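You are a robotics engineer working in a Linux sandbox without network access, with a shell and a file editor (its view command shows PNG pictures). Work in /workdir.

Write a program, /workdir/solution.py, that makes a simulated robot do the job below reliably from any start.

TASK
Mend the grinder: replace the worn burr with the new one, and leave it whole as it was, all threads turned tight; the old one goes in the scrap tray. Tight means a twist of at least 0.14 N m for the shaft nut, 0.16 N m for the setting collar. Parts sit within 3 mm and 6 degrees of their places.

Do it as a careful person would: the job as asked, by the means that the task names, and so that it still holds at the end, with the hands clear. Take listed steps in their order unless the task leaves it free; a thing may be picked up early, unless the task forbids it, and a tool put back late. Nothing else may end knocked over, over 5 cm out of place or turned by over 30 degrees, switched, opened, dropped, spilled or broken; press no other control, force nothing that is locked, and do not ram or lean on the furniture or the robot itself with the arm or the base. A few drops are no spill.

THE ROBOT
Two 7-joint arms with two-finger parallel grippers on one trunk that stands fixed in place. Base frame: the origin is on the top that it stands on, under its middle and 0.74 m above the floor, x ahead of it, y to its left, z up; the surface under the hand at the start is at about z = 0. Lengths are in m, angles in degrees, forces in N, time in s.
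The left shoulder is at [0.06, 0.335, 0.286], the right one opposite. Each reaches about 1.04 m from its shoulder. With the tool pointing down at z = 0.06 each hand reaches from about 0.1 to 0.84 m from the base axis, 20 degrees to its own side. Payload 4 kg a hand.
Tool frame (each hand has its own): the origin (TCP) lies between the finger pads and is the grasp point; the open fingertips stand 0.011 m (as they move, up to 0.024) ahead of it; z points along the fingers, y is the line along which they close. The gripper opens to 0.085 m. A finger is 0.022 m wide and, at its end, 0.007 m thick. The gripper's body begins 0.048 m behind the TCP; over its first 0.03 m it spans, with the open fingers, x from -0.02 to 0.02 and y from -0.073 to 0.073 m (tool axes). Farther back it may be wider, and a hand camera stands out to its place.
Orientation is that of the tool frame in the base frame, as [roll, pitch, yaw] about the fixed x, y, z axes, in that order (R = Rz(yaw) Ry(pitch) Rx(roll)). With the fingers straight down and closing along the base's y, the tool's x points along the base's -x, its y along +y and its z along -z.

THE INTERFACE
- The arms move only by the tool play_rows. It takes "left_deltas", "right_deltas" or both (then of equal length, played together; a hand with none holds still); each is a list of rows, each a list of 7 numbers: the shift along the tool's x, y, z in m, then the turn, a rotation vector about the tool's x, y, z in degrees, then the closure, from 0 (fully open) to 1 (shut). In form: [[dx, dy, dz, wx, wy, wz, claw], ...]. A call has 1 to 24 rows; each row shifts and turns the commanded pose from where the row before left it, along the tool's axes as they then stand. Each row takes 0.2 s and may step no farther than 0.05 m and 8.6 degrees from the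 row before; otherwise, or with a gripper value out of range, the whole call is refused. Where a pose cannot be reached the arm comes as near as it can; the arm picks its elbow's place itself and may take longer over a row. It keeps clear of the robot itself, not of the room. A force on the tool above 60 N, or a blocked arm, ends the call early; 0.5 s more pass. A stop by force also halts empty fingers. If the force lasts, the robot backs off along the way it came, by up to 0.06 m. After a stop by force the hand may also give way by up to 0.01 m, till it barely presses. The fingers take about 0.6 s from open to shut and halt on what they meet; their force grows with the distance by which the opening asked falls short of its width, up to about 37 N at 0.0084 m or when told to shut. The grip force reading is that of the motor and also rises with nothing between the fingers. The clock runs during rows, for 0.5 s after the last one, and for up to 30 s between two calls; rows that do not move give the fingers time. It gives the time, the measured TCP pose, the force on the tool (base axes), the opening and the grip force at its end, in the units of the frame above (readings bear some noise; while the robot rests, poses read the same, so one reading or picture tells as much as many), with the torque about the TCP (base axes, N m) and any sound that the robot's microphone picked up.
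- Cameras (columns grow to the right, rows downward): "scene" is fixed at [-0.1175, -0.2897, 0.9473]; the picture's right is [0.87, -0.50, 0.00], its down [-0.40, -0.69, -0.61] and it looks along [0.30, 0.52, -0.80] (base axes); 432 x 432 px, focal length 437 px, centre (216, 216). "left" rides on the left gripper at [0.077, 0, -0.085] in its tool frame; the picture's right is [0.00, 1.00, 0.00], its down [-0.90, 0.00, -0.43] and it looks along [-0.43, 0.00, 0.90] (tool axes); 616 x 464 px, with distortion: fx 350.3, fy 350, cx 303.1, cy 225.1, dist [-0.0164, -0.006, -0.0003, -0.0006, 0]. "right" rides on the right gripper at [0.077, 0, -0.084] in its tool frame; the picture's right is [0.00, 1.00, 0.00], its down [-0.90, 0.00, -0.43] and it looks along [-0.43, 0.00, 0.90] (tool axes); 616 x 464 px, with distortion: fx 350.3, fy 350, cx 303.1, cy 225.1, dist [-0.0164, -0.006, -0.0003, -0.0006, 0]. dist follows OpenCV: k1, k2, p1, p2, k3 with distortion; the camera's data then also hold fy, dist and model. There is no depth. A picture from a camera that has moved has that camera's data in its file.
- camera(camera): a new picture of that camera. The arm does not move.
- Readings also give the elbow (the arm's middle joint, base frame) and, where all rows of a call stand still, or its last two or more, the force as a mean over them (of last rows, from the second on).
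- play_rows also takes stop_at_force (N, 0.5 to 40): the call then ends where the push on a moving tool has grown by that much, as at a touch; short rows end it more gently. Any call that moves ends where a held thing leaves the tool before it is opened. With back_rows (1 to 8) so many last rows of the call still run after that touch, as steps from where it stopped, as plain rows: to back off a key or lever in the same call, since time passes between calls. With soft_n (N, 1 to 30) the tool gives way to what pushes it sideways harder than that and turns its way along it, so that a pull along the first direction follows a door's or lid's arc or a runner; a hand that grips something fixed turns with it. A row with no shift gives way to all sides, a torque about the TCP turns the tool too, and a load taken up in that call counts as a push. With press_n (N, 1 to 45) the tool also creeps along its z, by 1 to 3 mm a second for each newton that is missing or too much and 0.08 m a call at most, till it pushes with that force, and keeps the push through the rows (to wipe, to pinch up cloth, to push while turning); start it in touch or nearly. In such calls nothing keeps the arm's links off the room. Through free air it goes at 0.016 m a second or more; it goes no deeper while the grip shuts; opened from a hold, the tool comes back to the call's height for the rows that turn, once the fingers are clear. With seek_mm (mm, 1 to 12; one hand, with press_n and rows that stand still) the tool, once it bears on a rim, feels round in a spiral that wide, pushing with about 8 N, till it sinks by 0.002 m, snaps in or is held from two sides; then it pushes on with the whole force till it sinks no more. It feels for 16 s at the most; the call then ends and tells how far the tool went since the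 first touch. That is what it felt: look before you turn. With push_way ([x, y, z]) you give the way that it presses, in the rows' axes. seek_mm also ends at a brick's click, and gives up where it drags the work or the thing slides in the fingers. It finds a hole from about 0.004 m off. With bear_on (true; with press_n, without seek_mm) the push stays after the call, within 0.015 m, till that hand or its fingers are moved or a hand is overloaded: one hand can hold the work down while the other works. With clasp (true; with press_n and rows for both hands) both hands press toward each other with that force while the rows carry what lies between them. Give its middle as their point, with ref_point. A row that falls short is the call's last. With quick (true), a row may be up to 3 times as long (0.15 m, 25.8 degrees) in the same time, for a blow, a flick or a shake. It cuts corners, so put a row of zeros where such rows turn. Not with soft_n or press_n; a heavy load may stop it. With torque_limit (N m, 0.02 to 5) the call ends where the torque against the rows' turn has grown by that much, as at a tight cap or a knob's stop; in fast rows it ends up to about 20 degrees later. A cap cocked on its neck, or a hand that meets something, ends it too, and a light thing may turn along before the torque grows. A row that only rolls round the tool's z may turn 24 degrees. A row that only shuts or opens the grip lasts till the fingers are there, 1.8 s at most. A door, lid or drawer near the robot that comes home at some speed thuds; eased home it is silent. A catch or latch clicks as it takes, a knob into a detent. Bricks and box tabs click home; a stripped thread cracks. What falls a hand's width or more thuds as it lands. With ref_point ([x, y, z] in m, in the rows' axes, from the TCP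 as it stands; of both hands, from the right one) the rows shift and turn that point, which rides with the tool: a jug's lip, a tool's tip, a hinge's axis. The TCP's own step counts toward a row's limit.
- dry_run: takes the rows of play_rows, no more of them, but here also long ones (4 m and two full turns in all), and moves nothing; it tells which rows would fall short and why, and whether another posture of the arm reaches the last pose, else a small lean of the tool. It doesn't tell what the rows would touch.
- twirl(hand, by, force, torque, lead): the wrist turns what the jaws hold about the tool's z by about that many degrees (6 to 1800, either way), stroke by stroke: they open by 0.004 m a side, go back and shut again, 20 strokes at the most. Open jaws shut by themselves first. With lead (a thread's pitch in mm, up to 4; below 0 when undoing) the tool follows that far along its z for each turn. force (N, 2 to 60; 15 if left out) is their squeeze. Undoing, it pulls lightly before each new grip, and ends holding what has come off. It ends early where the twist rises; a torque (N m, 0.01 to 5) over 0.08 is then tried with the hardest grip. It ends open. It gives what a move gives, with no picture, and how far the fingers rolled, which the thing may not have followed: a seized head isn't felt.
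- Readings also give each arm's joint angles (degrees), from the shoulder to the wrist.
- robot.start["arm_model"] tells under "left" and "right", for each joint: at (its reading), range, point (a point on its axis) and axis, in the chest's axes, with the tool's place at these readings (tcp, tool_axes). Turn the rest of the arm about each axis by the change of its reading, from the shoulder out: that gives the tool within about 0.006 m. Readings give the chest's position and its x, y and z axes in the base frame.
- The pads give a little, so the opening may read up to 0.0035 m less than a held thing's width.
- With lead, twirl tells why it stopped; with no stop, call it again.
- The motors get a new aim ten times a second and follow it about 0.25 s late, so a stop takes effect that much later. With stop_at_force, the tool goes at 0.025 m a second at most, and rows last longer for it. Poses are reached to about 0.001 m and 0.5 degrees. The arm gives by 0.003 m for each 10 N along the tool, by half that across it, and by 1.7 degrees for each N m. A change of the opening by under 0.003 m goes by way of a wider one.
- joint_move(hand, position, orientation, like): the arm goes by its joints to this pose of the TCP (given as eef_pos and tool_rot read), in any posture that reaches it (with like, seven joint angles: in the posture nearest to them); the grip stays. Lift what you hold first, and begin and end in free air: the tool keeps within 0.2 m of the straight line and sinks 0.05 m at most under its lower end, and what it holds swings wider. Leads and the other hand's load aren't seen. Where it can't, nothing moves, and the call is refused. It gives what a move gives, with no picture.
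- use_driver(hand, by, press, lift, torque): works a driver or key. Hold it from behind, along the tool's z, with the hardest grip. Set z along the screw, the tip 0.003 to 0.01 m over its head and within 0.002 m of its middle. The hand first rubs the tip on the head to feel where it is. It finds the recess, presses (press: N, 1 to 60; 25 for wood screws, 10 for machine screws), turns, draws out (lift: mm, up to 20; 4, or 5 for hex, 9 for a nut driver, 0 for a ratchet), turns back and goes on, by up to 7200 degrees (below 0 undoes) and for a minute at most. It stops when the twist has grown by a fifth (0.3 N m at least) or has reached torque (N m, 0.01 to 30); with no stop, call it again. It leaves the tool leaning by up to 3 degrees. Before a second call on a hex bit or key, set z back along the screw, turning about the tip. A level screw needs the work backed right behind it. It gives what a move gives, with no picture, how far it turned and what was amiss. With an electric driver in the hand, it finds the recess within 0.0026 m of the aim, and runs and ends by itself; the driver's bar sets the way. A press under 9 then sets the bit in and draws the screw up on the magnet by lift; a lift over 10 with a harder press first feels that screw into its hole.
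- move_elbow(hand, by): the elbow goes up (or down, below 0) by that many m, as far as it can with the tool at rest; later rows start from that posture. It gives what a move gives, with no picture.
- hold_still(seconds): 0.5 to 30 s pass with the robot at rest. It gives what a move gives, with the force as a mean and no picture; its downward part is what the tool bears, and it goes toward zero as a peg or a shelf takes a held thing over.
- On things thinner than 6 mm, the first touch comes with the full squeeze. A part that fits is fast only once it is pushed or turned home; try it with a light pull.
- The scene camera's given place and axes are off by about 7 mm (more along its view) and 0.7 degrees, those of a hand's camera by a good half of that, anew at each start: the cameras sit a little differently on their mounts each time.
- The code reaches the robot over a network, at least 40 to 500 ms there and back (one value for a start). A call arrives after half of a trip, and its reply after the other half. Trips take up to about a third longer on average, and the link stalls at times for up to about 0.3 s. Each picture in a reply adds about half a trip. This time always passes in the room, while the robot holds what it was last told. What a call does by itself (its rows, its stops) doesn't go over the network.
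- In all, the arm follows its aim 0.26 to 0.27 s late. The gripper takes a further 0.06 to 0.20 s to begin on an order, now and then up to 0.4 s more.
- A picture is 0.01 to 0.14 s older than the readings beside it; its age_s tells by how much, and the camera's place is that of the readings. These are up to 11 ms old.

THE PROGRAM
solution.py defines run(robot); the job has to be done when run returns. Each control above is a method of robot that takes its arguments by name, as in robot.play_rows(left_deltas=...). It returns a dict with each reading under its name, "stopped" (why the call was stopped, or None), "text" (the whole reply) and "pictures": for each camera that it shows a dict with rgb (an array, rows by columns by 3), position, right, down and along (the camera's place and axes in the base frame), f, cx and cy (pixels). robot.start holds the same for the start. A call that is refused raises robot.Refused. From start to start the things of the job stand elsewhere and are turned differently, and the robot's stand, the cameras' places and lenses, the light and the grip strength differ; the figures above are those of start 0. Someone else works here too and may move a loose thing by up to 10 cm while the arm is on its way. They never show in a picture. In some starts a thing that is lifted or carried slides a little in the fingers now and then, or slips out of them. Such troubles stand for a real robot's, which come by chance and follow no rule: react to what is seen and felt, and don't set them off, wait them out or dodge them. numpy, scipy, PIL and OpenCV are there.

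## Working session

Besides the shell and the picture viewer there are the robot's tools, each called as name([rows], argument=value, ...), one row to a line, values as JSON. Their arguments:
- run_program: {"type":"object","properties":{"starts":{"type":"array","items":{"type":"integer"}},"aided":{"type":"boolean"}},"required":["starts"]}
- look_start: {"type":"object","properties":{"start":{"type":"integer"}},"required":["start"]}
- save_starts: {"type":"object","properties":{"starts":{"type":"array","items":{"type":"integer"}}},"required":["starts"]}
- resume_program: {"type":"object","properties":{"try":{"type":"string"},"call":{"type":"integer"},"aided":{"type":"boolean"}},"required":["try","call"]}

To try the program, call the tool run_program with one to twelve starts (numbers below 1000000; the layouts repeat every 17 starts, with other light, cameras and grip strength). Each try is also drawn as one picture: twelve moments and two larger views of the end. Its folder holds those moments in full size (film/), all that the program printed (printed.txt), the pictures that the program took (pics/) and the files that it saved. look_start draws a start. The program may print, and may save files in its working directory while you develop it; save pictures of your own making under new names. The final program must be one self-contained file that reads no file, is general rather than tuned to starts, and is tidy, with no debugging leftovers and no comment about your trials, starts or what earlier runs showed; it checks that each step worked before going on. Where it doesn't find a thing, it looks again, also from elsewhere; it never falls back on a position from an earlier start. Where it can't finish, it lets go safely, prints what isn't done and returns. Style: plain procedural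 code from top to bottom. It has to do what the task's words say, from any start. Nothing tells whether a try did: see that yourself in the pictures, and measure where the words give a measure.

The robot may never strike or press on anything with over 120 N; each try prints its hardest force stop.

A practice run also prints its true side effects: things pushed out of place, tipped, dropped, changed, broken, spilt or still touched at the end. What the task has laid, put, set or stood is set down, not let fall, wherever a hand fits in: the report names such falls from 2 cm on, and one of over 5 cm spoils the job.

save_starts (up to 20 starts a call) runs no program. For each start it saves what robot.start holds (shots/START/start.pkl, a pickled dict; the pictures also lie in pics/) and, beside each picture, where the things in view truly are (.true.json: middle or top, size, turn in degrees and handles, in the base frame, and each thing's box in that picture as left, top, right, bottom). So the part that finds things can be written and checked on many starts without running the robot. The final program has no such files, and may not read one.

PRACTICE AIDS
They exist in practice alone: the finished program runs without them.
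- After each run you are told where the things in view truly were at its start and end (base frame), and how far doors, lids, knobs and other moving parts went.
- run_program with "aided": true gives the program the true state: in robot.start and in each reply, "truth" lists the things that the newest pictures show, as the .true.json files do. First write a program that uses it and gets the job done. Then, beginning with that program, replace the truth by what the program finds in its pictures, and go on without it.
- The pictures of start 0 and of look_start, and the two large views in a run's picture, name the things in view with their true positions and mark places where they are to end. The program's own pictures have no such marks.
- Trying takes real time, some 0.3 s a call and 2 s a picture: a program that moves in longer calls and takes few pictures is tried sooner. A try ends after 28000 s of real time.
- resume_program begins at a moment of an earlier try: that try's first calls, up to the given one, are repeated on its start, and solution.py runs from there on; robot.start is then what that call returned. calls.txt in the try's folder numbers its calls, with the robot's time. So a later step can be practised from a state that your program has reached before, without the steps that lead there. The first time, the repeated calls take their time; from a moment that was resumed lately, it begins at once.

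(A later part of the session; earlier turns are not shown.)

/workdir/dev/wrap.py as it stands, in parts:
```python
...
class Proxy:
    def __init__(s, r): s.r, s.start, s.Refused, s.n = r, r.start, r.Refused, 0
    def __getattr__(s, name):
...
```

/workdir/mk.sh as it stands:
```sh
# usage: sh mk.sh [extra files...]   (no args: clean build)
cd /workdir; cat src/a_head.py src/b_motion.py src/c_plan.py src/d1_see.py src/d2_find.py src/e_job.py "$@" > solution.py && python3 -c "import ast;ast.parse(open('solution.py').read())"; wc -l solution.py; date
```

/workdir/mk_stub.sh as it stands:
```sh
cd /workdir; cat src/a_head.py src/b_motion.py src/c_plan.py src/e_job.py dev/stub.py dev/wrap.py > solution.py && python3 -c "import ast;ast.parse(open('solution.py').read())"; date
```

run_program(starts=[110,132,109,200,201,202], aided=true)

```text
start 110: the program crashed; ended at 67 s after 47 calls; force stops 0; side effects: gr throat is still touched; picture: runs/030_start110/film.png
truly, at the start (base frame, m): new burr middle [0.024, 0.129, 0.013], turned -97.0 degrees; bean throat middle [0.064, 0.23, 0.137], turned -90.0 degrees; setting collar middle [0.064, 0.23, 0.112], turned -90.0 degrees; scrap top [0.17, -0.079, 0.004], turned -114.0 degrees; grinder leaflet middle [0.283, 0.288, 0.133], turned -106.0 degrees; scrap tray middle [0.17, -0.079, 0.014], turned -114.0 degrees
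truly, at the end (base frame, m): new burr middle [0.024, 0.129, 0.013], turned -97.0 degrees; bean throat middle [0.328, -0.11, 0.059], turned -90.0 degrees; setting collar middle [0.064, 0.23, 0.112], turned -90.0 degrees; scrap top [0.17, -0.079, 0.004], turned -114.0 degrees; scrap tray middle [0.17, -0.079, 0.014], turned -114.0 degrees; grinder leaflet middle [0.283, 0.288, 0.133], turned -106.0 degrees
 (most recent call last):
  File "solution.py", line 1058, in run
    try: _run(Proxy(r))
         ~~~~^^^^^^^^^^
  File "solution.py", line 1011, in run
    steps[0][0](steps[0][1])
    ~~~~~~~~~~~^^^^^^^^^^^^^
  File "solution.py", line 1048, in f
    robot.watch = thing.name; _print("==", fn.__name__, thing.name, "call", robot.n, "t", hand.reading["t"], file=LOG); return fn(thing)
                                                                                                                               ~~^^^^^^^
  File "solution.py", line 967, in take_apart
    return scrap(thing) if thing is WORN_BURR else park(thing)
                                                   ~~~~^^^^^^^
  File "solution.py", line 775, in park
    set_down(choice[2], choice[1][3])
    ~~~~~~~~^^^^^^^^^^^^^^^^^^^^^^^^^
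  File "solution.py", line 747, in set_down
    hold_has_kept()
    ~~~~~~~~~~~~~^^
  File "solution.py", line 1053, in f
    r = fn(*a); _print("    >>", fn.__name__, np.round(r, 4) if r is not None else None, np.round(hand.hold[0], 4) if hand.part else "", hand.hold[1] if hand.part else "", file=LOG, flush=True); return r
                                              ~~~~~~~~^^^^^^
    return _wrapfunc(a, 'round', decimals=decimals, out=out)
    return _wrapit(obj, method, *args, **kwds)
    result = getattr(arr, method)(*args, **kwds)
numpy._core._exceptions._UFuncOutputCastingError: Cannot cast ufunc 'multiply' output from dtype('float64') to dtype('bool') with casting rule 'same_kind'

During handling of the above exception, another exception occurred:

Traceback (most recent call last):
  File "solution.py", line 1061, in run
    pickle.dump(SHOTS, open("shots.pkl", "wb"))
    ~~~~~~~~~~~^^^^^^^^^^^^^^^^^^^^^^^^^^^^^^^^
AttributeError: Can't get local object 'Proxy.__getattr__.<locals>.call'

start 132: the program crashed; ended at 60 s after 47 calls; force stops 0; side effects: gr throat is still touched; picture: runs/030_start132/film.png
truly, at the start (base frame, m): new burr middle [0.12, 0.075, 0.013], turned -72.0 degrees; bean throat middle [0.114, 0.23, 0.137], turned -90.0 degrees; shaft nut middle [0.114, 0.23, 0.136], turned -90.0 degrees; setting collar middle [0.114, 0.23, 0.112], turned -90.0 degrees; scrap top [0.198, -0.063, 0.004], turned -61.0 degrees; scrap tray middle [0.198, -0.063, 0.014], turned -61.0 degrees; grinder leaflet middle [0.358, 0.33, 0.133], turned -94.0 degrees
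truly, at the end (base frame, m): new burr middle [0.12, 0.075, 0.013], turned -72.0 degrees; grinding ring middle [0.114, 0.23, 0.106], turned -90.0 degrees; bean throat middle [0.327, 0.018, 0.059], turned -90.0 degrees; shaft nut middle [0.114, 0.23, 0.136], turned -90.0 degrees; setting collar middle [0.114, 0.23, 0.112], turned -90.0 degrees; worn burr middle [0.114, 0.23, 0.105], turned -90.0 degrees; scrap top [0.198, -0.063, 0.004], turned -61.0 degrees; scrap tray middle [0.198, -0.063, 0.014], turned -61.0 degrees; grinder leaflet middle [0.358, 0.33, 0.133], turned -94.0 degrees
 (most recent call last):
  File "solution.py", line 1058, in run
    try: _run(Proxy(r))
         ~~~~^^^^^^^^^^
  File "solution.py", line 1011, in run
    steps[0][0](steps[0][1])
    ~~~~~~~~~~~^^^^^^^^^^^^^
  File "solution.py", line 1048, in f
    robot.watch = thing.name; _print("==", fn.__name__, thing.name, "call", robot.n, "t", hand.reading["t"], file=LOG); return fn(thing)
                                                                                                                               ~~^^^^^^^
  File "solution.py", line 967, in take_apart
    return scrap(thing) if thing is WORN_BURR else park(thing)
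                                                   ~~~~^^^^^^^
  File "solution.py", line 775, in park
    set_down(choice[2], choice[1][3])
    ~~~~~~~~^^^^^^^^^^^^^^^^^^^^^^^^^
  File "solution.py", line 747, in set_down
    hold_has_kept()
    ~~~~~~~~~~~~~^^
  File "solution.py", line 1053, in f
    r = fn(*a); _print("    >>", fn.__name__, np.round(r, 4) if r is not None else None, np.round(hand.hold[0], 4) if hand.part else "", hand.hold[1] if hand.part else "", file=LOG, flush=True); return r
                                              ~~~~~~~~^^^^^^
    return _wrapfunc(a, 'round', decimals=decimals, out=out)
    return _wrapit(obj, method, *args, **kwds)
    result = getattr(arr, method)(*args, **kwds)
numpy._core._exceptions._UFuncOutputCastingError: Cannot cast ufunc 'multiply' output from dtype('float64') to dtype('bool') with casting rule 'same_kind'

During handling of the above exception, another exception occurred:

Traceback (most recent call last):
  File "solution.py", line 1061, in run
    pickle.dump(SHOTS, open("shots.pkl", "wb"))
    ~~~~~~~~~~~^^^^^^^^^^^^^^^^^^^^^^^^^^^^^^^^
AttributeError: Can't get local object 'Proxy.__getattr__.<locals>.call'

start 109: the program crashed; ended at 89 s after 50 calls; force stops 0; side effects: gr throat is still touched; picture: runs/030_start109/film.png
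truly, at the start (base frame, m): bean throat middle [0.064, 0.13, 0.137], turned -90.0 degrees; shaft nut middle [0.064, 0.13, 0.136], turned -90.0 degrees; setting collar middle [0.064, 0.13, 0.112], turned -90.0 degrees; scrap top [0.176, -0.193, 0.004], turned -77.0 degrees; grinder leaflet middle [0.237, 0.134, 0.133], turned -88.0 degrees; scrap tray middle [0.176, -0.193, 0.014], turned -77.0 degrees
truly, at the end (base frame, m): new burr middle [0.073, -0.071, 0.013], turned -88.0 degrees; grinding ring middle [0.064, 0.13, 0.106], turned -90.0 degrees; bean throat middle [0.307, -0.156, 0.056], turned -90.0 degrees; shaft nut middle [0.064, 0.13, 0.136], turned -90.0 degrees; setting collar middle [0.064, 0.13, 0.112], turned -90.0 degrees; worn burr middle [0.064, 0.13, 0.105], turned -90.0 degrees; scrap top [0.176, -0.193, 0.004], turned -77.0 degrees; scrap tray middle [0.176, -0.193, 0.014], turned -77.0 degrees; grinder leaflet middle [0.237, 0.134, 0.133], turned -88.0 degrees
 (most recent call last):
  File "solution.py", line 1058, in run
    try: _run(Proxy(r))
         ~~~~^^^^^^^^^^
  File "solution.py", line 1011, in run
    steps[0][0](steps[0][1])
    ~~~~~~~~~~~^^^^^^^^^^^^^
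  File "solution.py", line 1048, in f
    robot.watch = thing.name; _print("==", fn.__name__, thing.name, "call", robot.n, "t", hand.reading["t"], file=LOG); return fn(thing)
                                                                                                                               ~~^^^^^^^
  File "solution.py", line 967, in take_apart
    return scrap(thing) if thing is WORN_BURR else park(thing)
                                                   ~~~~^^^^^^^
  File "solution.py", line 775, in park
    set_down(choice[2], choice[1][3])
    ~~~~~~~~^^^^^^^^^^^^^^^^^^^^^^^^^
  File "solution.py", line 747, in set_down
    hold_has_kept()
    ~~~~~~~~~~~~~^^
  File "solution.py", line 1053, in f
    r = fn(*a); _print("    >>", fn.__name__, np.round(r, 4) if r is not None else None, np.round(hand.hold[0], 4) if hand.part else "", hand.hold[1] if hand.part else "", file=LOG, flush=True); return r
                                              ~~~~~~~~^^^^^^
    return _wrapfunc(a, 'round', decimals=decimals, out=out)
    return _wrapit(obj, method, *args, **kwds)
    result = getattr(arr, method)(*args, **kwds)
numpy._core._exceptions._UFuncOutputCastingError: Cannot cast ufunc 'multiply' output from dtype('float64') to dtype('bool') with casting rule 'same_kind'

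During handling of the above exception, another exception occurred:

Traceback (most recent call last):
  File "solution.py", line 1061, in run
    pickle.dump(SHOTS, open("shots.pkl", "wb"))
    ~~~~~~~~~~~^^^^^^^^^^^^^^^^^^^^^^^^^^^^^^^^
AttributeError: Can't get local object 'Proxy.__getattr__.<locals>.call'

start 200: the program crashed; ended at 65 s after 48 calls; force stops 0; side effects: gr throat is still touched; picture: runs/030_start200/film.png
truly, at the start (base frame, m): bean throat middle [0.114, 0.23, 0.137], turned -90.0 degrees; setting collar middle [0.114, 0.23, 0.112], turned -90.0 degrees; scrap top [0.198, -0.063, 0.004], turned -61.0 degrees; grinder leaflet middle [0.358, 0.33, 0.133], turned -94.0 degrees; scrap tray middle [0.198, -0.063, 0.014], turned -61.0 degrees
truly, at the end (base frame, m): bean throat middle [0.328, 0.019, 0.06], turned -90.0 degrees; setting collar middle [0.114, 0.23, 0.112], turned -90.0 degrees; scrap top [0.198, -0.063, 0.004], turned -61.0 degrees; scrap tray middle [0.198, -0.063, 0.014], turned -61.0 degrees; grinder leaflet middle [0.358, 0.33, 0.133], turned -94.0 degrees
 (most recent call last):
  File "solution.py", line 1058, in run
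    try: _run(Proxy(r))
         ~~~~^^^^^^^^^^
  File "solution.py", line 1011, in run
    steps[0][0](steps[0][1])
    ~~~~~~~~~~~^^^^^^^^^^^^^
  File "solution.py", line 1048, in f
    robot.watch = thing.name; _print("==", fn.__name__, thing.name, "call", robot.n, "t", hand.reading["t"], file=LOG); return fn(thing)
                                                                                                                               ~~^^^^^^^
  File "solution.py", line 967, in take_apart
    return scrap(thing) if thing is WORN_BURR else park(thing)
                                                   ~~~~^^^^^^^
  File "solution.py", line 775, in park
    set_down(choice[2], choice[1][3])
    ~~~~~~~~^^^^^^^^^^^^^^^^^^^^^^^^^
  File "solution.py", line 747, in set_down
    hold_has_kept()
    ~~~~~~~~~~~~~^^
  File "solution.py", line 1053, in f
    r = fn(*a); _print("    >>", fn.__name__, np.round(r, 4) if r is not None else None, np.round(hand.hold[0], 4) if hand.part else "", hand.hold[1] if hand.part else "", file=LOG, flush=True); return r
                                              ~~~~~~~~^^^^^^
    return _wrapfunc(a, 'round', decimals=decimals, out=out)
    return _wrapit(obj, method, *args, **kwds)
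    result = getattr(arr, method)(*args, **kwds)
numpy._core._exceptions._UFuncOutputCastingError: Cannot cast ufunc 'multiply' output from dtype('float64') to dtype('bool') with casting rule 'same_kind'

During handling of the above exception, another exception occurred:

Traceback (most recent call last):
  File "solution.py", line 1061, in run
    pickle.dump(SHOTS, open("shots.pkl", "wb"))
    ~~~~~~~~~~~^^^^^^^^^^^^^^^^^^^^^^^^^^^^^^^^
AttributeError: Can't get local object 'Proxy.__getattr__.<locals>.call'

start 201: the program crashed; ended at 63 s after 49 calls; force stops 0; side effects: gr throat is still touched; picture: runs/030_start201/film.png
truly, at the start (base frame, m): new burr middle [0.119, 0.033, 0.013], turned -62.0 degrees; bean throat middle [0.164, 0.18, 0.137], turned -90.0 degrees; shaft nut middle [0.164, 0.18, 0.136], turned -90.0 degrees; setting collar middle [0.164, 0.18, 0.112], turned -90.0 degrees; scrap top [0.212, -0.139, 0.004], turned -132.0 degrees; grinder leaflet middle [0.419, 0.223, 0.133], turned -91.0 degrees; scrap tray middle [0.212, -0.139, 0.014], turned -132.0 degrees
truly, at the end (base frame, m): new burr middle [0.119, 0.033, 0.013], turned -62.0 degrees; grinding ring middle [0.164, 0.18, 0.106], turned -90.0 degrees; bean throat middle [0.23, 0.045, 0.059], turned -91.0 degrees; shaft nut middle [0.164, 0.18, 0.136], turned -90.0 degrees; setting collar middle [0.164, 0.18, 0.112], turned -90.0 degrees; worn burr middle [0.164, 0.18, 0.105], turned -90.0 degrees; scrap top [0.212, -0.139, 0.004], turned -132.0 degrees; scrap tray middle [0.212, -0.139, 0.014], turned -132.0 degrees; grinder leaflet middle [0.419, 0.223, 0.133], turned -91.0 degrees
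 (most recent call last):
  File "solution.py", line 1058, in run
    try: _run(Proxy(r))
         ~~~~^^^^^^^^^^
  File "solution.py", line 1011, in run
    steps[0][0](steps[0][1])
    ~~~~~~~~~~~^^^^^^^^^^^^^
  File "solution.py", line 1048, in f
    robot.watch = thing.name; _print("==", fn.__name__, thing.name, "call", robot.n, "t", hand.reading["t"], file=LOG); return fn(thing)
                                                                                                                               ~~^^^^^^^
  File "solution.py", line 967, in take_apart
    return scrap(thing) if thing is WORN_BURR else park(thing)
                                                   ~~~~^^^^^^^
  File "solution.py", line 775, in park
    set_down(choice[2], choice[1][3])
    ~~~~~~~~^^^^^^^^^^^^^^^^^^^^^^^^^
  File "solution.py", line 747, in set_down
    hold_has_kept()
    ~~~~~~~~~~~~~^^
  File "solution.py", line 1053, in f
    r = fn(*a); _print("    >>", fn.__name__, np.round(r, 4) if r is not None else None, np.round(hand.hold[0], 4) if hand.part else "", hand.hold[1] if hand.part else "", file=LOG, flush=True); return r
                                              ~~~~~~~~^^^^^^
    return _wrapfunc(a, 'round', decimals=decimals, out=out)
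    return _wrapit(obj, method, *args, **kwds)
    result = getattr(arr, method)(*args, **kwds)
numpy._core._exceptions._UFuncOutputCastingError: Cannot cast ufunc 'multiply' output from dtype('float64') to dtype('bool') with casting rule 'same_kind'

During handling of the above exception, another exception occurred:

Traceback (most recent call last):
  File "solution.py", line 1061, in run
    pickle.dump(SHOTS, open("shots.pkl", "wb"))
    ~~~~~~~~~~~^^^^^^^^^^^^^^^^^^^^^^^^^^^^^^^^
AttributeError: Can't get local object 'Proxy.__getattr__.<locals>.call'

start 202: the program crashed; ended at 99 s after 80 calls; force stops 0; side effects: gr throat is still touched; picture: runs/030_start202/film.png
truly, at the start (base frame, m): bean throat middle [0.164, 0.23, 0.137], turned -90.0 degrees; setting collar middle [0.164, 0.23, 0.112], turned -90.0 degrees; scrap top [0.177, -0.057, 0.004], turned -79.0 degrees; grinder leaflet middle [0.357, 0.322, 0.133], turned -88.0 degrees; scrap tray middle [0.177, -0.057, 0.014], turned -79.0 degrees
truly, at the end (base frame, m): new burr middle [0.042, 0.145, 0.013], turned -67.0 degrees; bean throat middle [0.156, 0.094, 0.059], turned -89.0 degrees; shaft nut middle [0.164, 0.23, 0.136], turned -90.0 degrees; setting collar middle [0.164, 0.23, 0.112], turned -90.0 degrees; scrap top [0.177, -0.057, 0.004], turned -79.0 degrees; scrap tray middle [0.177, -0.057, 0.014], turned -79.0 degrees; grinder leaflet middle [0.357, 0.322, 0.133], turned -88.0 degrees
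 (most recent call last):
  File "solution.py", line 1058, in run
    try: _run(Proxy(r))
         ~~~~^^^^^^^^^^
  File "solution.py", line 1011, in run
    steps[0][0](steps[0][1])
    ~~~~~~~~~~~^^^^^^^^^^^^^
  File "solution.py", line 1048, in f
    robot.watch = thing.name; _print("==", fn.__name__, thing.name, "call", robot.n, "t", hand.reading["t"], file=LOG); return fn(thing)
                                                                                                                               ~~^^^^^^^
  File "solution.py", line 967, in take_apart
    return scrap(thing) if thing is WORN_BURR else park(thing)
                                                   ~~~~^^^^^^^
  File "solution.py", line 775, in park
    set_down(choice[2], choice[1][3])
    ~~~~~~~~^^^^^^^^^^^^^^^^^^^^^^^^^
  File "solution.py", line 747, in set_down
    hold_has_kept()
    ~~~~~~~~~~~~~^^
  File "solution.py", line 1053, in f
    r = fn(*a); _print("    >>", fn.__name__, np.round(r, 4) if r is not None else None, np.round(hand.hold[0], 4) if hand.part else "", hand.hold[1] if hand.part else "", file=LOG, flush=True); return r
                                              ~~~~~~~~^^^^^^
    return _wrapfunc(a, 'round', decimals=decimals, out=out)
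    return _wrapit(obj, method, *args, **kwds)
    result = getattr(arr, method)(*args, **kwds)
numpy._core._exceptions._UFuncOutputCastingError: Cannot cast ufunc 'multiply' output from dtype('float64') to dtype('bool') with casting rule 'same_kind'

During handling of the above exception, another exception occurred:

Traceback (most recent call last):
  File "solution.py", line 1061, in run
    pickle.dump(SHOTS, open("shots.pkl", "wb"))
    ~~~~~~~~~~~^^^^^^^^^^^^^^^^^^^^^^^^^^^^^^^^
AttributeError: Can't get local object 'Proxy.__getattr__.<locals>.call'
```

```bash
cd /workdir && python3 - <<'E'
p='dev/wrap.py'; s=open(p).read()
s=s.replace("np.round(r, 4) if r is not None","np.round(r * 1.0, 4) if r is not None").replace("s.r, s.start, s.Refused, s.n = r, r.start, r.Refused, 0","s.r, s.start, s.Refused, s.n, s.watch = r, r.start, r.Refused, 0, ''")
open(p,'w').write(s)
E
cut -c1-210 runs/030_start202/log.txt | head -100; wc -l src/*
```

```text
1 stow_left_arm 13 t 4.0 [0.3749, 0.0343, 0.3074] [-180.0, 0.0, 180.0] F [0.1, 0.3, -0.2] T 0.01 w 0.0853   
2 stow_left_arm left [0.09811604256184536, 0.7501995066884687, 0.41016402836018895] [179.99999794816276, -0.004234335059984506, -179.99613721376363] [-85.0, 15.0, 0.0, 70.0, 0.0, 95.0, -95.0] t 6.0 [0.3749, 0.0
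3 survey/go/move/play 3 t 7.2 [0.3282, 0.0317, 0.4] [179.9, 0.1, -179.9] F [-0.1, -0.3, -0.1] T 0.01 w 0.0853   
4 survey/look_round/set_opening/play 1 t 8.0 [0.3296, 0.0334, 0.4001] [-180.0, 0.0, 180.0] F [-0.8, -0.4, 0.3] T 0.0 w 0.0853   
5 survey/look_round/route_to/reachable dry_run every row is in reach
6 look_round/go/move/play 15 t 11.8 [0.2705, -0.1982, 0.4006] [179.9, -0.2, 90.0] F [0.2, 0.0, 0.6] T 0.02 w 0.0853   
7 survey/look_round/look camera []
8 survey/look_round/route_to/reachable dry_run every row is in reach
9 look_round/go/move/play 15 t 15.6 [0.2603, -0.1799, 0.3998] [-180.0, 0.0, -0.1] F [0.9, 0.0, 0.0] T 0.01 w 0.0853   
10 survey/look_round/look camera []
11 survey/look_round/route_to/reachable dry_run every row is in reach
12 look_round/go/move/play 10 t 18.5 [0.238, 0.1001, 0.399] [179.9, 0.0, 0.0] F [-0.7, 1.3, 0.5] T 0.01 w 0.0853   
13 survey/look_round/look camera []
14 survey/look_round/route_to/reachable dry_run every row is in reach
15 look_round/go/move/play 14 t 22.2 [0.2201, 0.0204, 0.3993] [179.9, -0.1, -79.9] F [-0.4, 0.4, 0.1] T -0.02 w 0.0853   
16 survey/look_round/look camera []
17 survey/look_round/route_to/reachable dry_run every row is in reach
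18 look_round/go/move/play 8 t 24.7 [0.258, -0.1827, 0.4033] [-179.9, 0.2, -90.0] F [-1.5, 0.0, 0.3] T 0.01 w 0.0853   
19 survey/look_round/look camera []
    >> fit_mount 0.2052  
    >> spot_tray [ 1.75e-01 -5.75e-02 -7.80e+01]  
    >> spot_leaflet [0.2575 0.315  3.    ]  
    >> spot_part [0.04   0.1445 0.    ]  
20 calibrate/travel/route_to/reachable dry_run every row is in reach
21 travel/go/move/play 14 t 37.7 [0.1624, 0.2255, 0.2993] [179.8, 9.8, -75.0] F [0.6, -0.5, 0.0] T -0.02 w 0.0853   
22 calibrate/choose_strokes/reachable dry_run every row is in reach
23 calibrate/choose_strokes/reachable dry_run every row is in reach
24 calibrate/choose_strokes/reachable dry_run every row is in reach
25 calibrate/choose_strokes/reachable dry_run every row is in reach
26 calibrate/choose_strokes/reachable dry_run every row is in reach
27 calibrate/choose_strokes/reachable dry_run every row is in reach
28 calibrate/choose_strokes/reachable dry_run every row is in reach
29 calibrate/choose_strokes/reachable dry_run every row is in reach
30 calibrate/choose_strokes/reachable dry_run every row is in reach
31 calibrate/choose_strokes/reachable dry_run every row is in reach
32 travel/go/move/play 1 t 39.5 [0.1636, 0.2244, 0.2981] [179.8, 9.9, -75.0] F [-0.4, 0.5, 1.1] T -0.01 w 0.0853   
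33 calibrate/look camera []
34 calibrate/travel/route_to/reachable dry_run every row is in reach
35 travel/go/move/play 16 t 43.6 [0.1656, 0.2304, 0.2199] [-179.8, 9.9, 16.6] F [0.6, -0.4, -0.3] T 0.01 w 0.0853   
36 calibrate/look camera []
37 calibrate/travel/route_to/reachable dry_run every row is in reach
38 travel/go/move/play 18 t 48.1 [0.163, 0.2257, 0.2032] [179.9, 9.8, -91.6] F [0.4, 1.0, 0.3] T 0.04 w 0.0853   
39 calibrate/look camera []
    >> fit_mount 0.3637  
== take_apart bean throat call 39 t 48.1
40 take_off/reach_round/set_opening/play 1 t 49.6 [0.163, 0.2258, 0.2033] [179.9, 9.9, -91.5] F [0.1, -0.1, -0.2] T 0.01 w 0.0738   [('throat', [0.164, 0.23, 0.137], -90.0, 0)]
41 reach_round/travel/route_to/reachable dry_run every row is in reach
42 travel/go/move/play 10 t 52.3 [0.1666, 0.2284, 0.1838] [-179.7, 9.8, -37.6] F [-0.3, 0.1, 0.4] T 0.0 w 0.0738   [('throat', [0.164, 0.23, 0.137], -90.0, 0)]
43 reach_round/feel_down/move/play 1 6 t 54.0 [0.1653, 0.2268, 0.1589] [-179.8, 9.8, -37.7] F [0.4, 0.3, 0.0] T 0.02 w 0.0738   [('throat', [0.164, 0.23, 0.137], -90.0, 0)]
44 reach_round/settle/move/play 1 t 54.8 [0.1657, 0.2297, 0.1593] [179.8, 9.7, -37.2] F [0.0, -0.7, -0.8] T -0.02 w 0.0738   [('throat', [0.164, 0.23, 0.137], -90.0, 0)]
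45 reach_round/settle/move/play 1 t 55.6 [0.1656, 0.2288, 0.1595] [-179.8, 10.3, -37.2] F [0.0, -0.1, 0.9] T 0.0 w 0.0745   [('throat', [0.164, 0.23, 0.137], -90.0, 0)]
46 reach_round/settle/move/play 1 t 56.6 [0.1652, 0.2288, 0.1588] [179.8, 10.2, -37.7] F [0.5, 1.1, -0.3] T 0.01 w 0.0745   [('throat', [0.164, 0.23, 0.137], -90.0, 0)]
47 reach_round/settle/move/play 1 t 57.4 [0.1656, 0.2268, 0.1589] [179.9, 10.3, -37.6] F [0.2, 0.1, 0.0] T -0.03 w 0.0739   [('throat', [0.164, 0.23, 0.137], -90.0, 0)]
48 take_off/grip/set_opening/play 1 t 59.0 [0.1656, 0.2281, 0.1609] [-179.9, 9.9, -37.6] F [0.1, 0.2, 2.6] T -0.01 w 0.0536   [('throat', [0.164, 0.23, 0.137], -90.0, 0)]
49 take_off/lift_out/move/play 2 8 t 61.1 [0.1661, 0.2285, 0.1976] [-179.8, 9.9, -37.6] F [-1.5, -1.1, -0.5] T 0.0 w 0.0536   [('throat', [0.164, 0.23, 0.174], -90.0, 0)]
50 park/first_route/route_to/reachable dry_run every row is in reach
51 park/go/move/play 14 t 65.2 [0.16, 0.0954, 0.0965] [179.6, 9.9, -37.6] F [0.2, -0.6, -0.9] T -0.03 w 0.0 stopped in row 14 (right hand): the held thing left the tool; the commanded pose is now the measured o
the bean throat is not where it should be; taking it up again
52 take_apart/take_again/set_opening/play 1 t 66.6 [0.1601, 0.0961, 0.0991] [179.7, 9.9, -37.5] F [0.8, -0.2, 0.3] T 0.02 w 0.0646   [('throat', [0.155, 0.091, 0.015], -96.0, 0)]
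53 rise_on_shaft/travel/route_to/reachable dry_run every row is in reach
54 travel/go/move/play 10 t 69.3 [0.1625, 0.2278, 0.2085] [-179.8, 9.9, -37.5] F [-0.7, 0.5, 0.0] T -0.03 w 0.0641   [('throat', [0.155, 0.091, 0.015], -96.0, 0)]
55 take_again/f/rise_on_shaft/look camera [('throat', [0.155, 0.091, 0.015], -96.0, 0)]
56 rise_on_shaft/travel/route_to/reachable dry_run every row is in reach
57 travel/go/move/play 10 t 72.2 [0.1668, 0.2309, 0.2109] [-179.9, 10.0, 16.6] F [-0.2, -0.2, 0.1] T -0.01 w 0.0641   [('throat', [0.155, 0.091, 0.015], -96.0, 0)]
58 take_again/f/rise_on_shaft/look camera [('throat', [0.155, 0.091, 0.015], -96.0, 0)]
59 rise_on_shaft/travel/route_to/reachable dry_run every row is in reach
60 travel/go/move/play 18 t 76.7 [0.1645, 0.2277, 0.2117] [179.8, 10.0, -91.6] F [-0.6, -0.8, 0.4] T 0.01 w 0.0641   [('throat', [0.155, 0.091, 0.015], -96.0, 0)]
61 take_again/f/rise_on_shaft/look camera [('throat', [0.155, 0.091, 0.015], -96.0, 0)]
    >> rise_on_shaft None  
62 search/look_round/set_opening/play 1 t 78.2 [0.1637, 0.2266, 0.2107] [179.8, 10.0, -91.6] F [0.5, -0.7, -0.2] T -0.01 w 0.0853   [('throat', [0.155, 0.091, 0.015], -96.0, 0)]
63 search/look_round/route_to/reachable dry_run every row is in reach
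64 look_round/go/move/play 16 t 82.1 [0.2385, 0.0994, 0.4016] [179.9, 0.0, 0.0] F [0.5, 0.3, -0.5] T 0.0 w 0.0853   [('throat', [0.155, 0.091, 0.015], -96.0, 0)]
65 fetch/search/look_round/look camera [('throat', [0.155, 0.091, 0.015], -96.0, 0)]
    >> spot_part [0.1571 0.0922 0.    ]  
66 take_again/fetch/set_opening/play 1 t 85.2 [0.2384, 0.0995, 0.4014] [179.9, 0.0, 0.0] F [-0.3, -1.2, -0.6] T 0.02 w 0.0738   [('throat', [0.155, 0.091, 0.015], -96.0, 0)]
67 fetch/first_route/route_to/reachable dry_run every row is in reach
68 fetch/go/move/play 12 t 88.4 [0.1684, 0.0846, 0.0802] [-179.8, 10.0, -45.0] F [0.7, 0.9, 0.8] T -0.02 w 0.0738   [('throat', [0.155, 0.091, 0.015], -96.0, 0)]
69 fetch/f/find_part/look camera [('throat', [0.155, 0.091, 0.015], -96.0, 0)]
    >> find_part [0.1545 0.0906 0.    ]  
70 fetch/go/move/play 1 t 89.5 [0.163, 0.0866, 0.0644] [-179.9, 10.0, -45.0] F [0.5, 0.7, -0.1] T 0.02 w 0.0738   [('throat', [0.155, 0.091, 0.015], -96.0, 0)]
71 fetch/feel_down/move/play 1 4 t 91.2 [0.1566, 0.0899, 0.0366] [-179.9, 10.0, -45.0] F [0.7, 0.4, 0.3] T 0.02 w 0.0738   [('throat', [0.155, 0.091, 0.015], -96.0, 0)]
72 fetch/settle/move/play 1 t 92.0 [0.1566, 0.0898, 0.0366] [-179.9, 10.0, -45.0] F [0.5, -0.1, 0.7] T -0.01 w 0.0738   [('throat', [0.155, 0.091, 0.015], -96.0, 0)]
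73 fetch/settle/move/play 1 t 92.8 [0.156, 0.0887, 0.0365] [-179.9, 10.0, -45.0] F [-0.1, -0.6, 0.7] T -0.01 w 0.0738   [('throat', [0.155, 0.091, 0.015], -96.0, 0)]
74 fetch/settle/move/play 1 t 93.6 [0.1561, 0.0886, 0.0378] [-179.9, 10.0, -45.0] F [0.5, 0.5, 0.4] T 0.0 w 0.0745   [('throat', [0.155, 0.091, 0.015], -96.0, 0)]
75 fetch/settle/move/play 1 t 94.4 [0.1562, 0.0887, 0.0377] [-179.9, 10.0, -45.0] F [-0.5, 0.3, 0.3] T 0.0 w 0.0741   [('throat', [0.155, 0.091, 0.015], -96.0, 0)]
76 fetch/grip/set_opening/play 1 t 96.2 [0.1564, 0.0877, 0.0365] [179.7, 9.9, -45.0] F [0.6, -0.4, 0.6] T 0.01 w 0.0538   [('throat', [0.154, 0.09, 0.015], -96.0, 0)]
77 fetch/go/move/play 2 t 97.2 [0.1599, 0.083, 0.0824] [-180.0, 10.0, -45.0] F [0.0, 0.0, -0.5] T -0.03 w 0.0538   [('throat', [0.158, 0.085, 0.061], -97.0, 0)]
78 park/first_route/route_to/reachable dry_run every row is in reach
79 park/go/move/play 4 t 99.1 [0.1585, 0.0928, 0.0809] [-179.9, 10.0, -37.5] F [-0.2, 0.0, 0.1] T 0.02 w 0.0538   [('throat', [0.156, 0.095, 0.059], -89.0, 0)]
80 set_down/f/hold_has_kept/look camera [('throat', [0.156, 0.094, 0.059], -89.0, 0)]
end t 99.1 calls 80 strokes -91.5 16.5 axis [0.16314856 0.22972009]
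   67 src/a_head.py
  132 src/b_motion.py
  129 src/c_plan.py
   92 src/d1_see.py
  244 src/d2_find.py
  355 src/e_job.py
 1019 total
```

```bash
cd /workdir && sh mk.sh dev/wrap.py
```

```text
1061 solution.py
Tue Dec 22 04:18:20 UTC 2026
```

run_program(starts=[110,132,109,202,203,204], aided=true)

```text
start 110: the program ran to its end; ended at 1107 s after 571 calls; force stops 0; side effects: none; picture: runs/031_start110/film.png
truly, at the start (base frame, m): new burr middle [0.024, 0.129, 0.013], turned -97.0 degrees; bean throat middle [0.064, 0.23, 0.137], turned -90.0 degrees; setting collar middle [0.064, 0.23, 0.112], turned -90.0 degrees; scrap top [0.17, -0.079, 0.004], turned -114.0 degrees; grinder leaflet middle [0.283, 0.288, 0.133], turned -106.0 degrees; scrap tray middle [0.17, -0.079, 0.014], turned -114.0 degrees
truly, at the end (base frame, m): new burr middle [0.065, 0.23, 0.105], turned -119.0 degrees; feed worm middle [0.064, 0.23, 0.124], turned -89.0 degrees; grinding ring middle [0.065, 0.23, 0.106], turned -67.0 degrees; bean throat middle [0.063, 0.23, 0.137], turned -87.0 degrees; shaft nut middle [0.064, 0.23, 0.136], turned -126.0 degrees; setting collar middle [0.064, 0.23, 0.112], turned -57.0 degrees; worn burr middle [0.169, -0.076, 0.017], turned -75.0 degrees; scrap top [0.17, -0.079, 0.004], turned -114.0 degrees; grinder leaflet middle [0.283, 0.288, 0.133], turned -106.0 degrees; scrap tray middle [0.17, -0.079, 0.014], turned -114.0 degrees
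the grinding ring is not where it should be; taking it up again
the new burr is not where it should be; taking it up again
the grinder is mended
end t 1107.3 calls 571 strokes -102.0 -48.0 axis [0.06397057 0.23004762]

start 132: the program ran to its end; ended at 901 s after 476 calls; force stops 0; side effects: none; picture: runs/031_start132/film.png
truly, at the start (base frame, m): new burr middle [0.12, 0.075, 0.013], turned -72.0 degrees; bean throat middle [0.114, 0.23, 0.137], turned -90.0 degrees; shaft nut middle [0.114, 0.23, 0.136], turned -90.0 degrees; setting collar middle [0.114, 0.23, 0.112], turned -90.0 degrees; scrap top [0.198, -0.063, 0.004], turned -61.0 degrees; scrap tray middle [0.198, -0.063, 0.014], turned -61.0 degrees; grinder leaflet middle [0.358, 0.33, 0.133], turned -94.0 degrees
truly, at the end (base frame, m): new burr middle [0.115, 0.23, 0.105], turned -117.0 degrees; feed worm middle [0.114, 0.229, 0.124], turned -91.0 degrees; grinding ring middle [0.115, 0.23, 0.106], turned -94.0 degrees; bean throat middle [0.114, 0.229, 0.137], turned -91.0 degrees; shaft nut middle [0.114, 0.23, 0.136], turned 142.0 degrees; setting collar middle [0.114, 0.23, 0.112], turned -112.0 degrees; worn burr middle [0.199, -0.064, 0.017], turned -90.0 degrees; scrap top [0.198, -0.063, 0.004], turned -61.0 degrees; grinder leaflet middle [0.358, 0.33, 0.133], turned -94.0 degrees; scrap tray middle [0.198, -0.063, 0.014], turned -61.0 degrees
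the shaft nut is not where it should be; taking it up again
the grinder is mended
end t 900.7 calls 476 strokes -102.0 -18.0 axis [0.11399976 0.22986346]

start 109: the program ran to its end; ended at 1068 s after 441 calls; force stops 0; side effects: none; picture: runs/031_start109/film.png
truly, at the start (base frame, m): bean throat middle [0.064, 0.13, 0.137], turned -90.0 degrees; shaft nut middle [0.064, 0.13, 0.136], turned -90.0 degrees; setting collar middle [0.064, 0.13, 0.112], turned -90.0 degrees; scrap top [0.176, -0.193, 0.004], turned -77.0 degrees; grinder leaflet middle [0.237, 0.134, 0.133], turned -88.0 degrees; scrap tray middle [0.176, -0.193, 0.014], turned -77.0 degrees
truly, at the end (base frame, m): new burr middle [0.064, 0.13, 0.105], turned -96.0 degrees; feed worm middle [0.064, 0.13, 0.124], turned 9.0 degrees; grinding ring middle [0.064, 0.13, 0.106], turned -98.0 degrees; bean throat middle [0.064, 0.13, 0.137], turned -78.0 degrees; shaft nut middle [0.064, 0.13, 0.136], turned -48.0 degrees; setting collar middle [0.064, 0.13, 0.112], turned -131.0 degrees; scrap top [0.176, -0.193, 0.004], turned -77.0 degrees; grinder leaflet middle [0.237, 0.134, 0.133], turned -88.0 degrees; scrap tray middle [0.176, -0.193, 0.014], turned -77.0 degrees
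the grinder is mended
end t 1067.5 calls 441 strokes -91.5 16.5 axis [0.06401701 0.12996254]

start 202: the program ran to its end; ended at 827 s after 392 calls; force stops 0; side effects: none; picture: runs/031_start202/film.png
truly, at the start (base frame, m): bean throat middle [0.164, 0.23, 0.137], turned -90.0 degrees; setting collar middle [0.164, 0.23, 0.112], turned -90.0 degrees; scrap top [0.177, -0.057, 0.004], turned -79.0 degrees; grinder leaflet middle [0.357, 0.322, 0.133], turned -88.0 degrees; scrap tray middle [0.177, -0.057, 0.014], turned -79.0 degrees
truly, at the end (base frame, m): new burr middle [0.165, 0.23, 0.105], turned -59.0 degrees; feed worm middle [0.164, 0.23, 0.124], turned -84.0 degrees; grinding ring middle [0.165, 0.23, 0.106], turned -83.0 degrees; bean throat middle [0.164, 0.231, 0.137], turned -83.0 degrees; shaft nut middle [0.164, 0.23, 0.136], turned -48.0 degrees; setting collar middle [0.164, 0.23, 0.112], turned -41.0 degrees; worn burr middle [0.175, -0.057, 0.017], turned -78.0 degrees; scrap top [0.177, -0.057, 0.004], turned -79.0 degrees; grinder leaflet middle [0.357, 0.322, 0.133], turned -88.0 degrees; scrap tray middle [0.177, -0.057, 0.014], turned -79.0 degrees
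the grinder is mended
end t 826.7 calls 392 strokes -91.5 16.5 axis [0.16396246 0.23002291]

start 203: the program ran to its end; ended at 874 s after 392 calls; force stops 0; side effects: none; picture: runs/031_start203/film.png
truly, at the start (base frame, m): new burr middle [0.144, 0.127, 0.013], turned -94.0 degrees; bean throat middle [0.164, 0.23, 0.137], turned -90.0 degrees; shaft nut middle [0.164, 0.23, 0.136], turned -90.0 degrees; setting collar middle [0.164, 0.23, 0.112], turned -90.0 degrees; scrap top [0.158, -0.065, 0.004], turned -99.0 degrees; grinder leaflet middle [0.405, 0.279, 0.133], turned -91.0 degrees; scrap tray middle [0.158, -0.065, 0.014], turned -99.0 degrees
truly, at the end (base frame, m): new burr middle [0.164, 0.23, 0.105], turned -73.0 degrees; feed worm middle [0.163, 0.23, 0.124], turned -87.0 degrees; grinding ring middle [0.165, 0.23, 0.106], turned -84.0 degrees; bean throat middle [0.164, 0.231, 0.137], turned -82.0 degrees; shaft nut middle [0.164, 0.23, 0.136], turned -56.0 degrees; setting collar middle [0.164, 0.23, 0.112], turned -131.0 degrees; worn burr middle [0.157, -0.064, 0.017], turned -97.0 degrees; scrap top [0.158, -0.065, 0.004], turned -99.0 degrees; grinder leaflet middle [0.405, 0.279, 0.133], turned -91.0 degrees; scrap tray middle [0.158, -0.065, 0.014], turned -99.0 degrees
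the grinder is mended
end t 874.2 calls 392 strokes -91.5 16.5 axis [0.16407435 0.23002688]

start 204: the program ran to its end; ended at 839 s after 385 calls; force stops 0; side effects: none; picture: runs/031_start204/film.png
truly, at the start (base frame, m): feed worm middle [0.164, 0.23, 0.124], turned -90.0 degrees; grinding ring middle [0.164, 0.23, 0.106], turned -90.0 degrees; bean throat middle [0.164, 0.23, 0.137], turned -90.0 degrees; shaft nut middle [0.164, 0.23, 0.136], turned -90.0 degrees; setting collar middle [0.164, 0.23, 0.112], turned -90.0 degrees; scrap top [0.197, -0.072, 0.004], turned -87.0 degrees; grinder leaflet middle [0.358, 0.356, 0.133], turned -80.0 degrees
truly, at the end (base frame, m): new burr middle [0.164, 0.23, 0.105], turned -169.0 degrees; feed worm middle [0.164, 0.23, 0.124], turned -82.0 degrees; grinding ring middle [0.164, 0.23, 0.106], turned -83.0 degrees; bean throat middle [0.164, 0.231, 0.137], turned -83.0 degrees; shaft nut middle [0.164, 0.23, 0.136], turned -45.0 degrees; setting collar middle [0.164, 0.23, 0.112], turned -133.0 degrees; worn burr middle [0.198, -0.073, 0.017], turned -97.0 degrees; scrap top [0.197, -0.072, 0.004], turned -87.0 degrees; grinder leaflet middle [0.358, 0.356, 0.133], turned -80.0 degrees; scrap tray middle [0.197, -0.072, 0.014], turned -87.0 degrees
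the grinder is mended
end t 838.6 calls 385 strokes -91.5 16.5 axis [0.16390071 0.22990896]
```

```bash
cd /workdir; for s in 110 132; do echo "#### $s"; grep -v dry_run runs/031_start$s/log.txt | grep -B9 -A12 "not where" | cut -c1-250; done
```

```text
#### 110
    >> find_part [ 0.301  -0.2256  0.    ]  
== take_apart grinding ring call 114 t 225.8
115 take_off/reach_round/set_opening/play 1 t 227.5 [0.3024, -0.2324, 0.083] [179.7, 7.1, -75.0] F [0.2, 0.6, 1.1] T -0.01 w 0.065   
117 travel/go/move/play 18 t 232.1 [0.0669, 0.2272, 0.1891] [-179.9, 10.0, -75.2] F [0.4, -0.5, 1.1] T 0.02 w 0.065   
118 reach_round/feel_down/move/play 2 6 t 235.1 [0.0661, 0.2268, 0.1283] [-179.9, 10.0, -75.2] F [0.0, -0.4, 0.7] T -0.02 w 0.065   
119 reach_round/settle/move/play 1 t 236.0 [0.0643, 0.2268, 0.128] [-179.9, 10.0, -74.7] F [0.3, -0.1, 0.0] T 0.0 w 0.065   
120 take_off/grip/set_opening/play 1 t 237.4 [0.0647, 0.2272, 0.1288] [-180.0, 10.1, -75.2] F [-0.7, 0.2, -0.1] T -0.02 w 0.0437   
121 take_off/lift_out/move/play 3 8 t 240.8 [0.0637, 0.2266, 0.1978] [-180.0, 10.1, -75.2] F [-0.4, 1.2, -0.9] T -0.01 w 0.0437   
123 park/go/move/play 17 t 242.2 [0.0636, 0.2268, 0.1963] [-180.0, 10.1, -75.2] F [1.2, 1.2, 0.9] T -0.02 w 0.0 stopped in row 1 (right hand): the held thing left the tool; the commanded pose is now the measured one  
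the grinding ring is not where it should be; taking it up again
124 take_apart/take_again/set_opening/play 1 t 243.5 [0.0637, 0.2267, 0.1966] [-180.0, 10.1, -75.2] F [-0.2, -0.7, -1.1] T -0.01 w 0.0549   
125 travel/go/move/play 1 t 244.4 [0.0647, 0.2272, 0.2117] [-180.0, 10.2, -75.2] F [0.3, 0.9, 0.3] T -0.01 w 0.0549   
126 take_again/f/rise_on_shaft/look camera [('g ring', [0.064, 0.23, 0.106], -82.0, 0)]
    >> rise_on_shaft 0.0  
127 take_off/reach_round/set_opening/play 1 t 246.0 [0.0647, 0.2271, 0.2117] [-180.0, 10.1, -75.2] F [-0.2, -0.7, 0.4] T -0.01 w 0.065   [('g ring', [0.064, 0.23, 0.106], -82.0, 0)]
128 travel/go/move/play 1 t 246.9 [0.0648, 0.227, 0.1883] [-180.0, 9.8, -74.6] F [0.3, 1.1, -0.2] T 0.0 w 0.065   [('g ring', [0.064, 0.23, 0.106], -82.0, 0)]
129 reach_round/feel_down/move/play 2 6 t 249.9 [0.0652, 0.2267, 0.1282] [180.0, 9.8, -75.2] F [0.8, -0.3, 0.6] T 0.0 w 0.0643   [('g ring', [0.064, 0.23, 0.106], -82.0, 0)]
130 reach_round/settle/move/play 1 t 250.8 [0.0652, 0.2267, 0.1283] [180.0, 9.8, -75.1] F [0.0, -0.6, 1.0] T 0.06 w 0.0643   [('g ring', [0.064, 0.23, 0.106], -82.0, 0)]
131 reach_round/settle/move/play 1 t 251.7 [0.0653, 0.2266, 0.127] [-179.9, 10.3, -74.6] F [0.4, -0.1, -0.8] T 0.03 w 0.0643   [('g ring', [0.064, 0.23, 0.106], -82.0, 0)]
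132 reach_round/settle/move/play 1 t 252.5 [0.0639, 0.2277, 0.1281] [-179.9, 10.3, -74.6] F [-0.7, -0.1, 0.6] T 0.02 w 0.0648   [('g ring', [0.064, 0.23, 0.106], -82.0, 0)]
133 reach_round/settle/move/play 1 t 253.4 [0.0653, 0.227, 0.1271] [-180.0, 9.8, -75.1] F [0.6, -0.7, -0.5] T 0.02 w 0.0648   [('g ring', [0.064, 0.23, 0.106], -82.0, 0)]
134 take_off/grip/set_opening/play 1 t 254.9 [0.0648, 0.2274, 0.129] [-180.0, 9.9, -75.1] F [-0.8, -0.2, 2.4] T 0.0 w 0.0437   [('g ring', [0.064, 0.23, 0.106], -82.0, 0)]
--
264 fetch/go/move/play 10 t 525.0 [0.0319, 0.1215, 0.0871] [179.7, 9.8, -44.9] F [-0.1, -0.4, 0.6] T 0.02 w 0.0381   [('w burr', [0.024, 0.129, 0.013], -97.0, 0)]
265 fetch/f/find_part/look camera [('w burr', [0.024, 0.129, 0.013], -97.0, 0)]
    >> find_part [0.0241 0.1291 0.    ]  
266 fetch/go/move/play 1 t 526.2 [0.0287, 0.124, 0.0649] [-180.0, 10.3, -44.8] F [0.6, -0.2, -0.7] T -0.01 w 0.0381   [('w burr', [0.024, 0.129, 0.013], -97.0, 0)]
267 fetch/feel_down/move/play 1 4 t 527.7 [0.026, 0.1254, 0.0425] [-179.9, 10.2, -44.9] F [0.0, 0.3, -0.2] T 0.0 w 0.0381   [('w burr', [0.024, 0.129, 0.013], -97.0, 0)]
268 fetch/settle/move/play 1 t 528.6 [0.0261, 0.1269, 0.0429] [179.8, 9.9, -45.5] F [-0.3, 0.5, -0.6] T -0.01 w 0.0381   [('w burr', [0.024, 0.129, 0.013], -97.0, 0)]
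269 fetch/grip/set_opening/play 1 t 530.0 [0.0269, 0.1271, 0.0429] [179.8, 9.9, -44.9] F [-0.2, 0.3, -0.3] T 0.0 w 0.0187   [('w burr', [0.025, 0.129, 0.013], -97.0, 0)]
270 fetch/go/move/play 2 t 531.2 [0.0325, 0.121, 0.0883] [180.0, 10.2, -44.9] F [-0.7, -0.7, -0.4] T -0.02 w 0.0187   [('w burr', [0.031, 0.123, 0.058], -97.0, 0)]
272 travel/go/move/play 24 t 533.9 [0.1031, 0.0455, 0.1596] [-179.9, 10.0, -50.0] F [-1.0, 0.2, -1.0] T -0.01 w 0.0001 stopped in row 9 (right hand): the held thing left the tool; the commanded pose is now the measured one  [('w burr', [0.032, 0.12, 
the new burr is not where it should be; taking it up again
273 put_together/take_again/set_opening/play 1 t 535.2 [0.1028, 0.0459, 0.1597] [-179.8, 10.0, -49.9] F [-0.8, 1.0, -0.2] T 0.01 w 0.0281   [('w burr', [0.032, 0.12, 0.013], -82.0, 0)]
275 travel/go/move/play 8 t 537.7 [0.0643, 0.2265, 0.2161] [-179.9, 10.0, -74.9] F [0.4, -0.4, 0.2] T -0.01 w 0.0281   [('w burr', [0.032, 0.12, 0.013], -82.0, 0)]
276 take_again/f/rise_on_shaft/look camera [('w burr', [0.032, 0.12, 0.013], -82.0, 0)]
278 travel/go/move/play 6 t 539.9 [0.0655, 0.2279, 0.2134] [-179.9, 10.0, -48.1] F [-0.5, -0.2, -0.3] T 0.0 w 0.0281   [('w burr', [0.032, 0.12, 0.013], -82.0, 0)]
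279 take_again/f/rise_on_shaft/look camera [('w burr', [0.032, 0.12, 0.013], -82.0, 0)]
281 travel/go/move/play 10 t 543.0 [0.063, 0.2274, 0.2139] [179.7, 9.8, -102.0] F [-0.3, 0.2, 0.3] T -0.02 w 0.0281   [('w burr', [0.032, 0.12, 0.013], -82.0, 0)]
282 take_again/f/rise_on_shaft/look camera [('w burr', [0.032, 0.12, 0.013], -82.0, 0)]
    >> rise_on_shaft None  
283 search/look_round/set_opening/play 1 t 544.7 [0.0624, 0.2267, 0.2142] [180.0, 10.0, -101.9] F [0.3, -0.6, -0.2] T -0.01 w 0.0853   [('w burr', [0.032, 0.12, 0.013], -82.0, 0)]
285 look_round/go/move/play 17 t 548.9 [0.2391, 0.1006, 0.3988] [-180.0, 0.1, -0.1] F [0.5, -0.4, -0.2] T -0.02 w 0.0853   [('w burr', [0.032, 0.12, 0.013], -82.0, 0)]
286 fetch/search/look_round/look camera [('w burr', [0.032, 0.12, 0.013], -82.0, 0)]
    >> spot_part [0.0332 0.1203 0.    ]  
#### 132
164 take_off/unscrew/regrip/play 14 t 348.6 [0.1131, 0.2258, 0.1615] [-180.0, 9.9, -102.0] F [-2.5, -0.2, -0.3] T 0.02 w 0.0198   [('ft nut', [0.114, 0.23, 0.14], -17.0, 0)]
165 take_apart/take_off/unscrew/play 11 t 351.4 [0.1179, 0.2287, 0.1617] [-180.0, 9.9, -17.8] F [-0.7, 1.0, 2.9] T 0.04 w 0.0198   [('ft nut', [0.114, 0.23, 0.14], 67.0, 0)]
166 take_off/unscrew/regrip/play 14 t 355.2 [0.1132, 0.2254, 0.1617] [179.7, 10.0, -101.9] F [-2.3, -0.6, 0.0] T -0.01 w 0.0197   [('ft nut', [0.114, 0.23, 0.14], 67.0, 0)]
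167 take_apart/take_off/unscrew/play 11 t 358.0 [0.1184, 0.2285, 0.1619] [179.9, 9.8, -18.3] F [1.0, 0.3, 0.2] T 0.02 w 0.0197   [('ft nut', [0.114, 0.23, 0.14], 151.0, 0)]
168 take_off/unscrew/regrip/play 14 t 362.0 [0.1133, 0.2265, 0.1625] [179.8, 10.2, -102.1] F [-3.3, 0.9, -0.3] T 0.02 w 0.0194   [('ft nut', [0.114, 0.23, 0.14], 151.0, 0)]
169 take_apart/take_off/unscrew/play 11 t 364.8 [0.1176, 0.2285, 0.1626] [-179.9, 10.0, -17.7] F [0.1, 3.5, 0.3] T -0.02 w 0.0194   [('ft nut', [0.114, 0.23, 0.14], -125.0, 0)]
170 take_off/unscrew/move/play 1 4 t 365.6 [0.1174, 0.2284, 0.1679] [179.9, 9.9, -17.9] F [-0.1, 0.3, -0.9] T 0.01 w 0.0194   [('ft nut', [0.114, 0.229, 0.146], -125.0, 0)]
171 take_off/lift_out/move/play 1 8 t 367.0 [0.1168, 0.2289, 0.1887] [179.9, 9.9, -18.0] F [0.5, 0.0, -0.5] T 0.0 w 0.0194   [('ft nut', [0.113, 0.23, 0.167], -125.0, 0)]
173 park/go/move/play 13 t 370.5 [0.1817, 0.1386, 0.1393] [179.6, 9.5, -59.9] F [0.0, 0.0, -3.2] T -0.01 w 0.0 stopped in row 12 (right hand): the held thing left the tool; the commanded pose is now the measured one  [('ft nut', [0.149, 0.06, 0.006],
the shaft nut is not where it should be; taking it up again
174 take_apart/take_again/set_opening/play 1 t 371.8 [0.1814, 0.1402, 0.1417] [-179.8, 9.6, -59.8] F [-0.1, 0.3, 0.4] T -0.01 w 0.0298   [('ft nut', [0.149, 0.06, 0.006], 152.0, 180)]
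176 travel/go/move/play 8 t 374.1 [0.1149, 0.2282, 0.2154] [-180.0, 10.1, -60.1] F [-0.3, 0.6, 0.0] T 0.01 w 0.0298   [('ft nut', [0.149, 0.06, 0.006], 152.0, 180)]
177 take_again/f/rise_on_shaft/look camera [('ft nut', [0.149, 0.06, 0.006], 152.0, 180)]
179 travel/go/move/play 8 t 376.4 [0.1176, 0.2288, 0.2153] [-179.8, 10.0, -18.0] F [-0.2, -0.1, 0.3] T -0.02 w 0.0298   [('ft nut', [0.149, 0.06, 0.006], 152.0, 180)]
180 take_again/f/rise_on_shaft/look camera [('ft nut', [0.149, 0.06, 0.006], 152.0, 180)]
182 travel/go/move/play 14 t 380.0 [0.1131, 0.2261, 0.2154] [179.9, 10.3, -102.0] F [-0.1, 0.6, -0.1] T 0.0 w 0.0298   [('ft nut', [0.149, 0.06, 0.006], 152.0, 180)]
183 take_again/f/rise_on_shaft/look camera [('ft nut', [0.149, 0.06, 0.006], 152.0, 180)]
    >> rise_on_shaft None  
184 search/look_round/set_opening/play 1 t 381.4 [0.1132, 0.2268, 0.2147] [180.0, 10.0, -102.0] F [-0.1, 0.0, 0.3] T -0.01 w 0.0855   [('ft nut', [0.149, 0.06, 0.006], 152.0, 180)]
186 look_round/go/move/play 17 t 385.4 [0.239, 0.1001, 0.4009] [179.9, 0.0, 0.1] F [0.8, 0.5, 0.6] T -0.01 w 0.0855   [('ft nut', [0.149, 0.06, 0.006], 152.0, 180)]
187 fetch/search/look_round/look camera [('ft nut', [0.149, 0.06, 0.006], 152.0, 180)]
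    >> spot_part [0.1484 0.0595 0.    ]  
```

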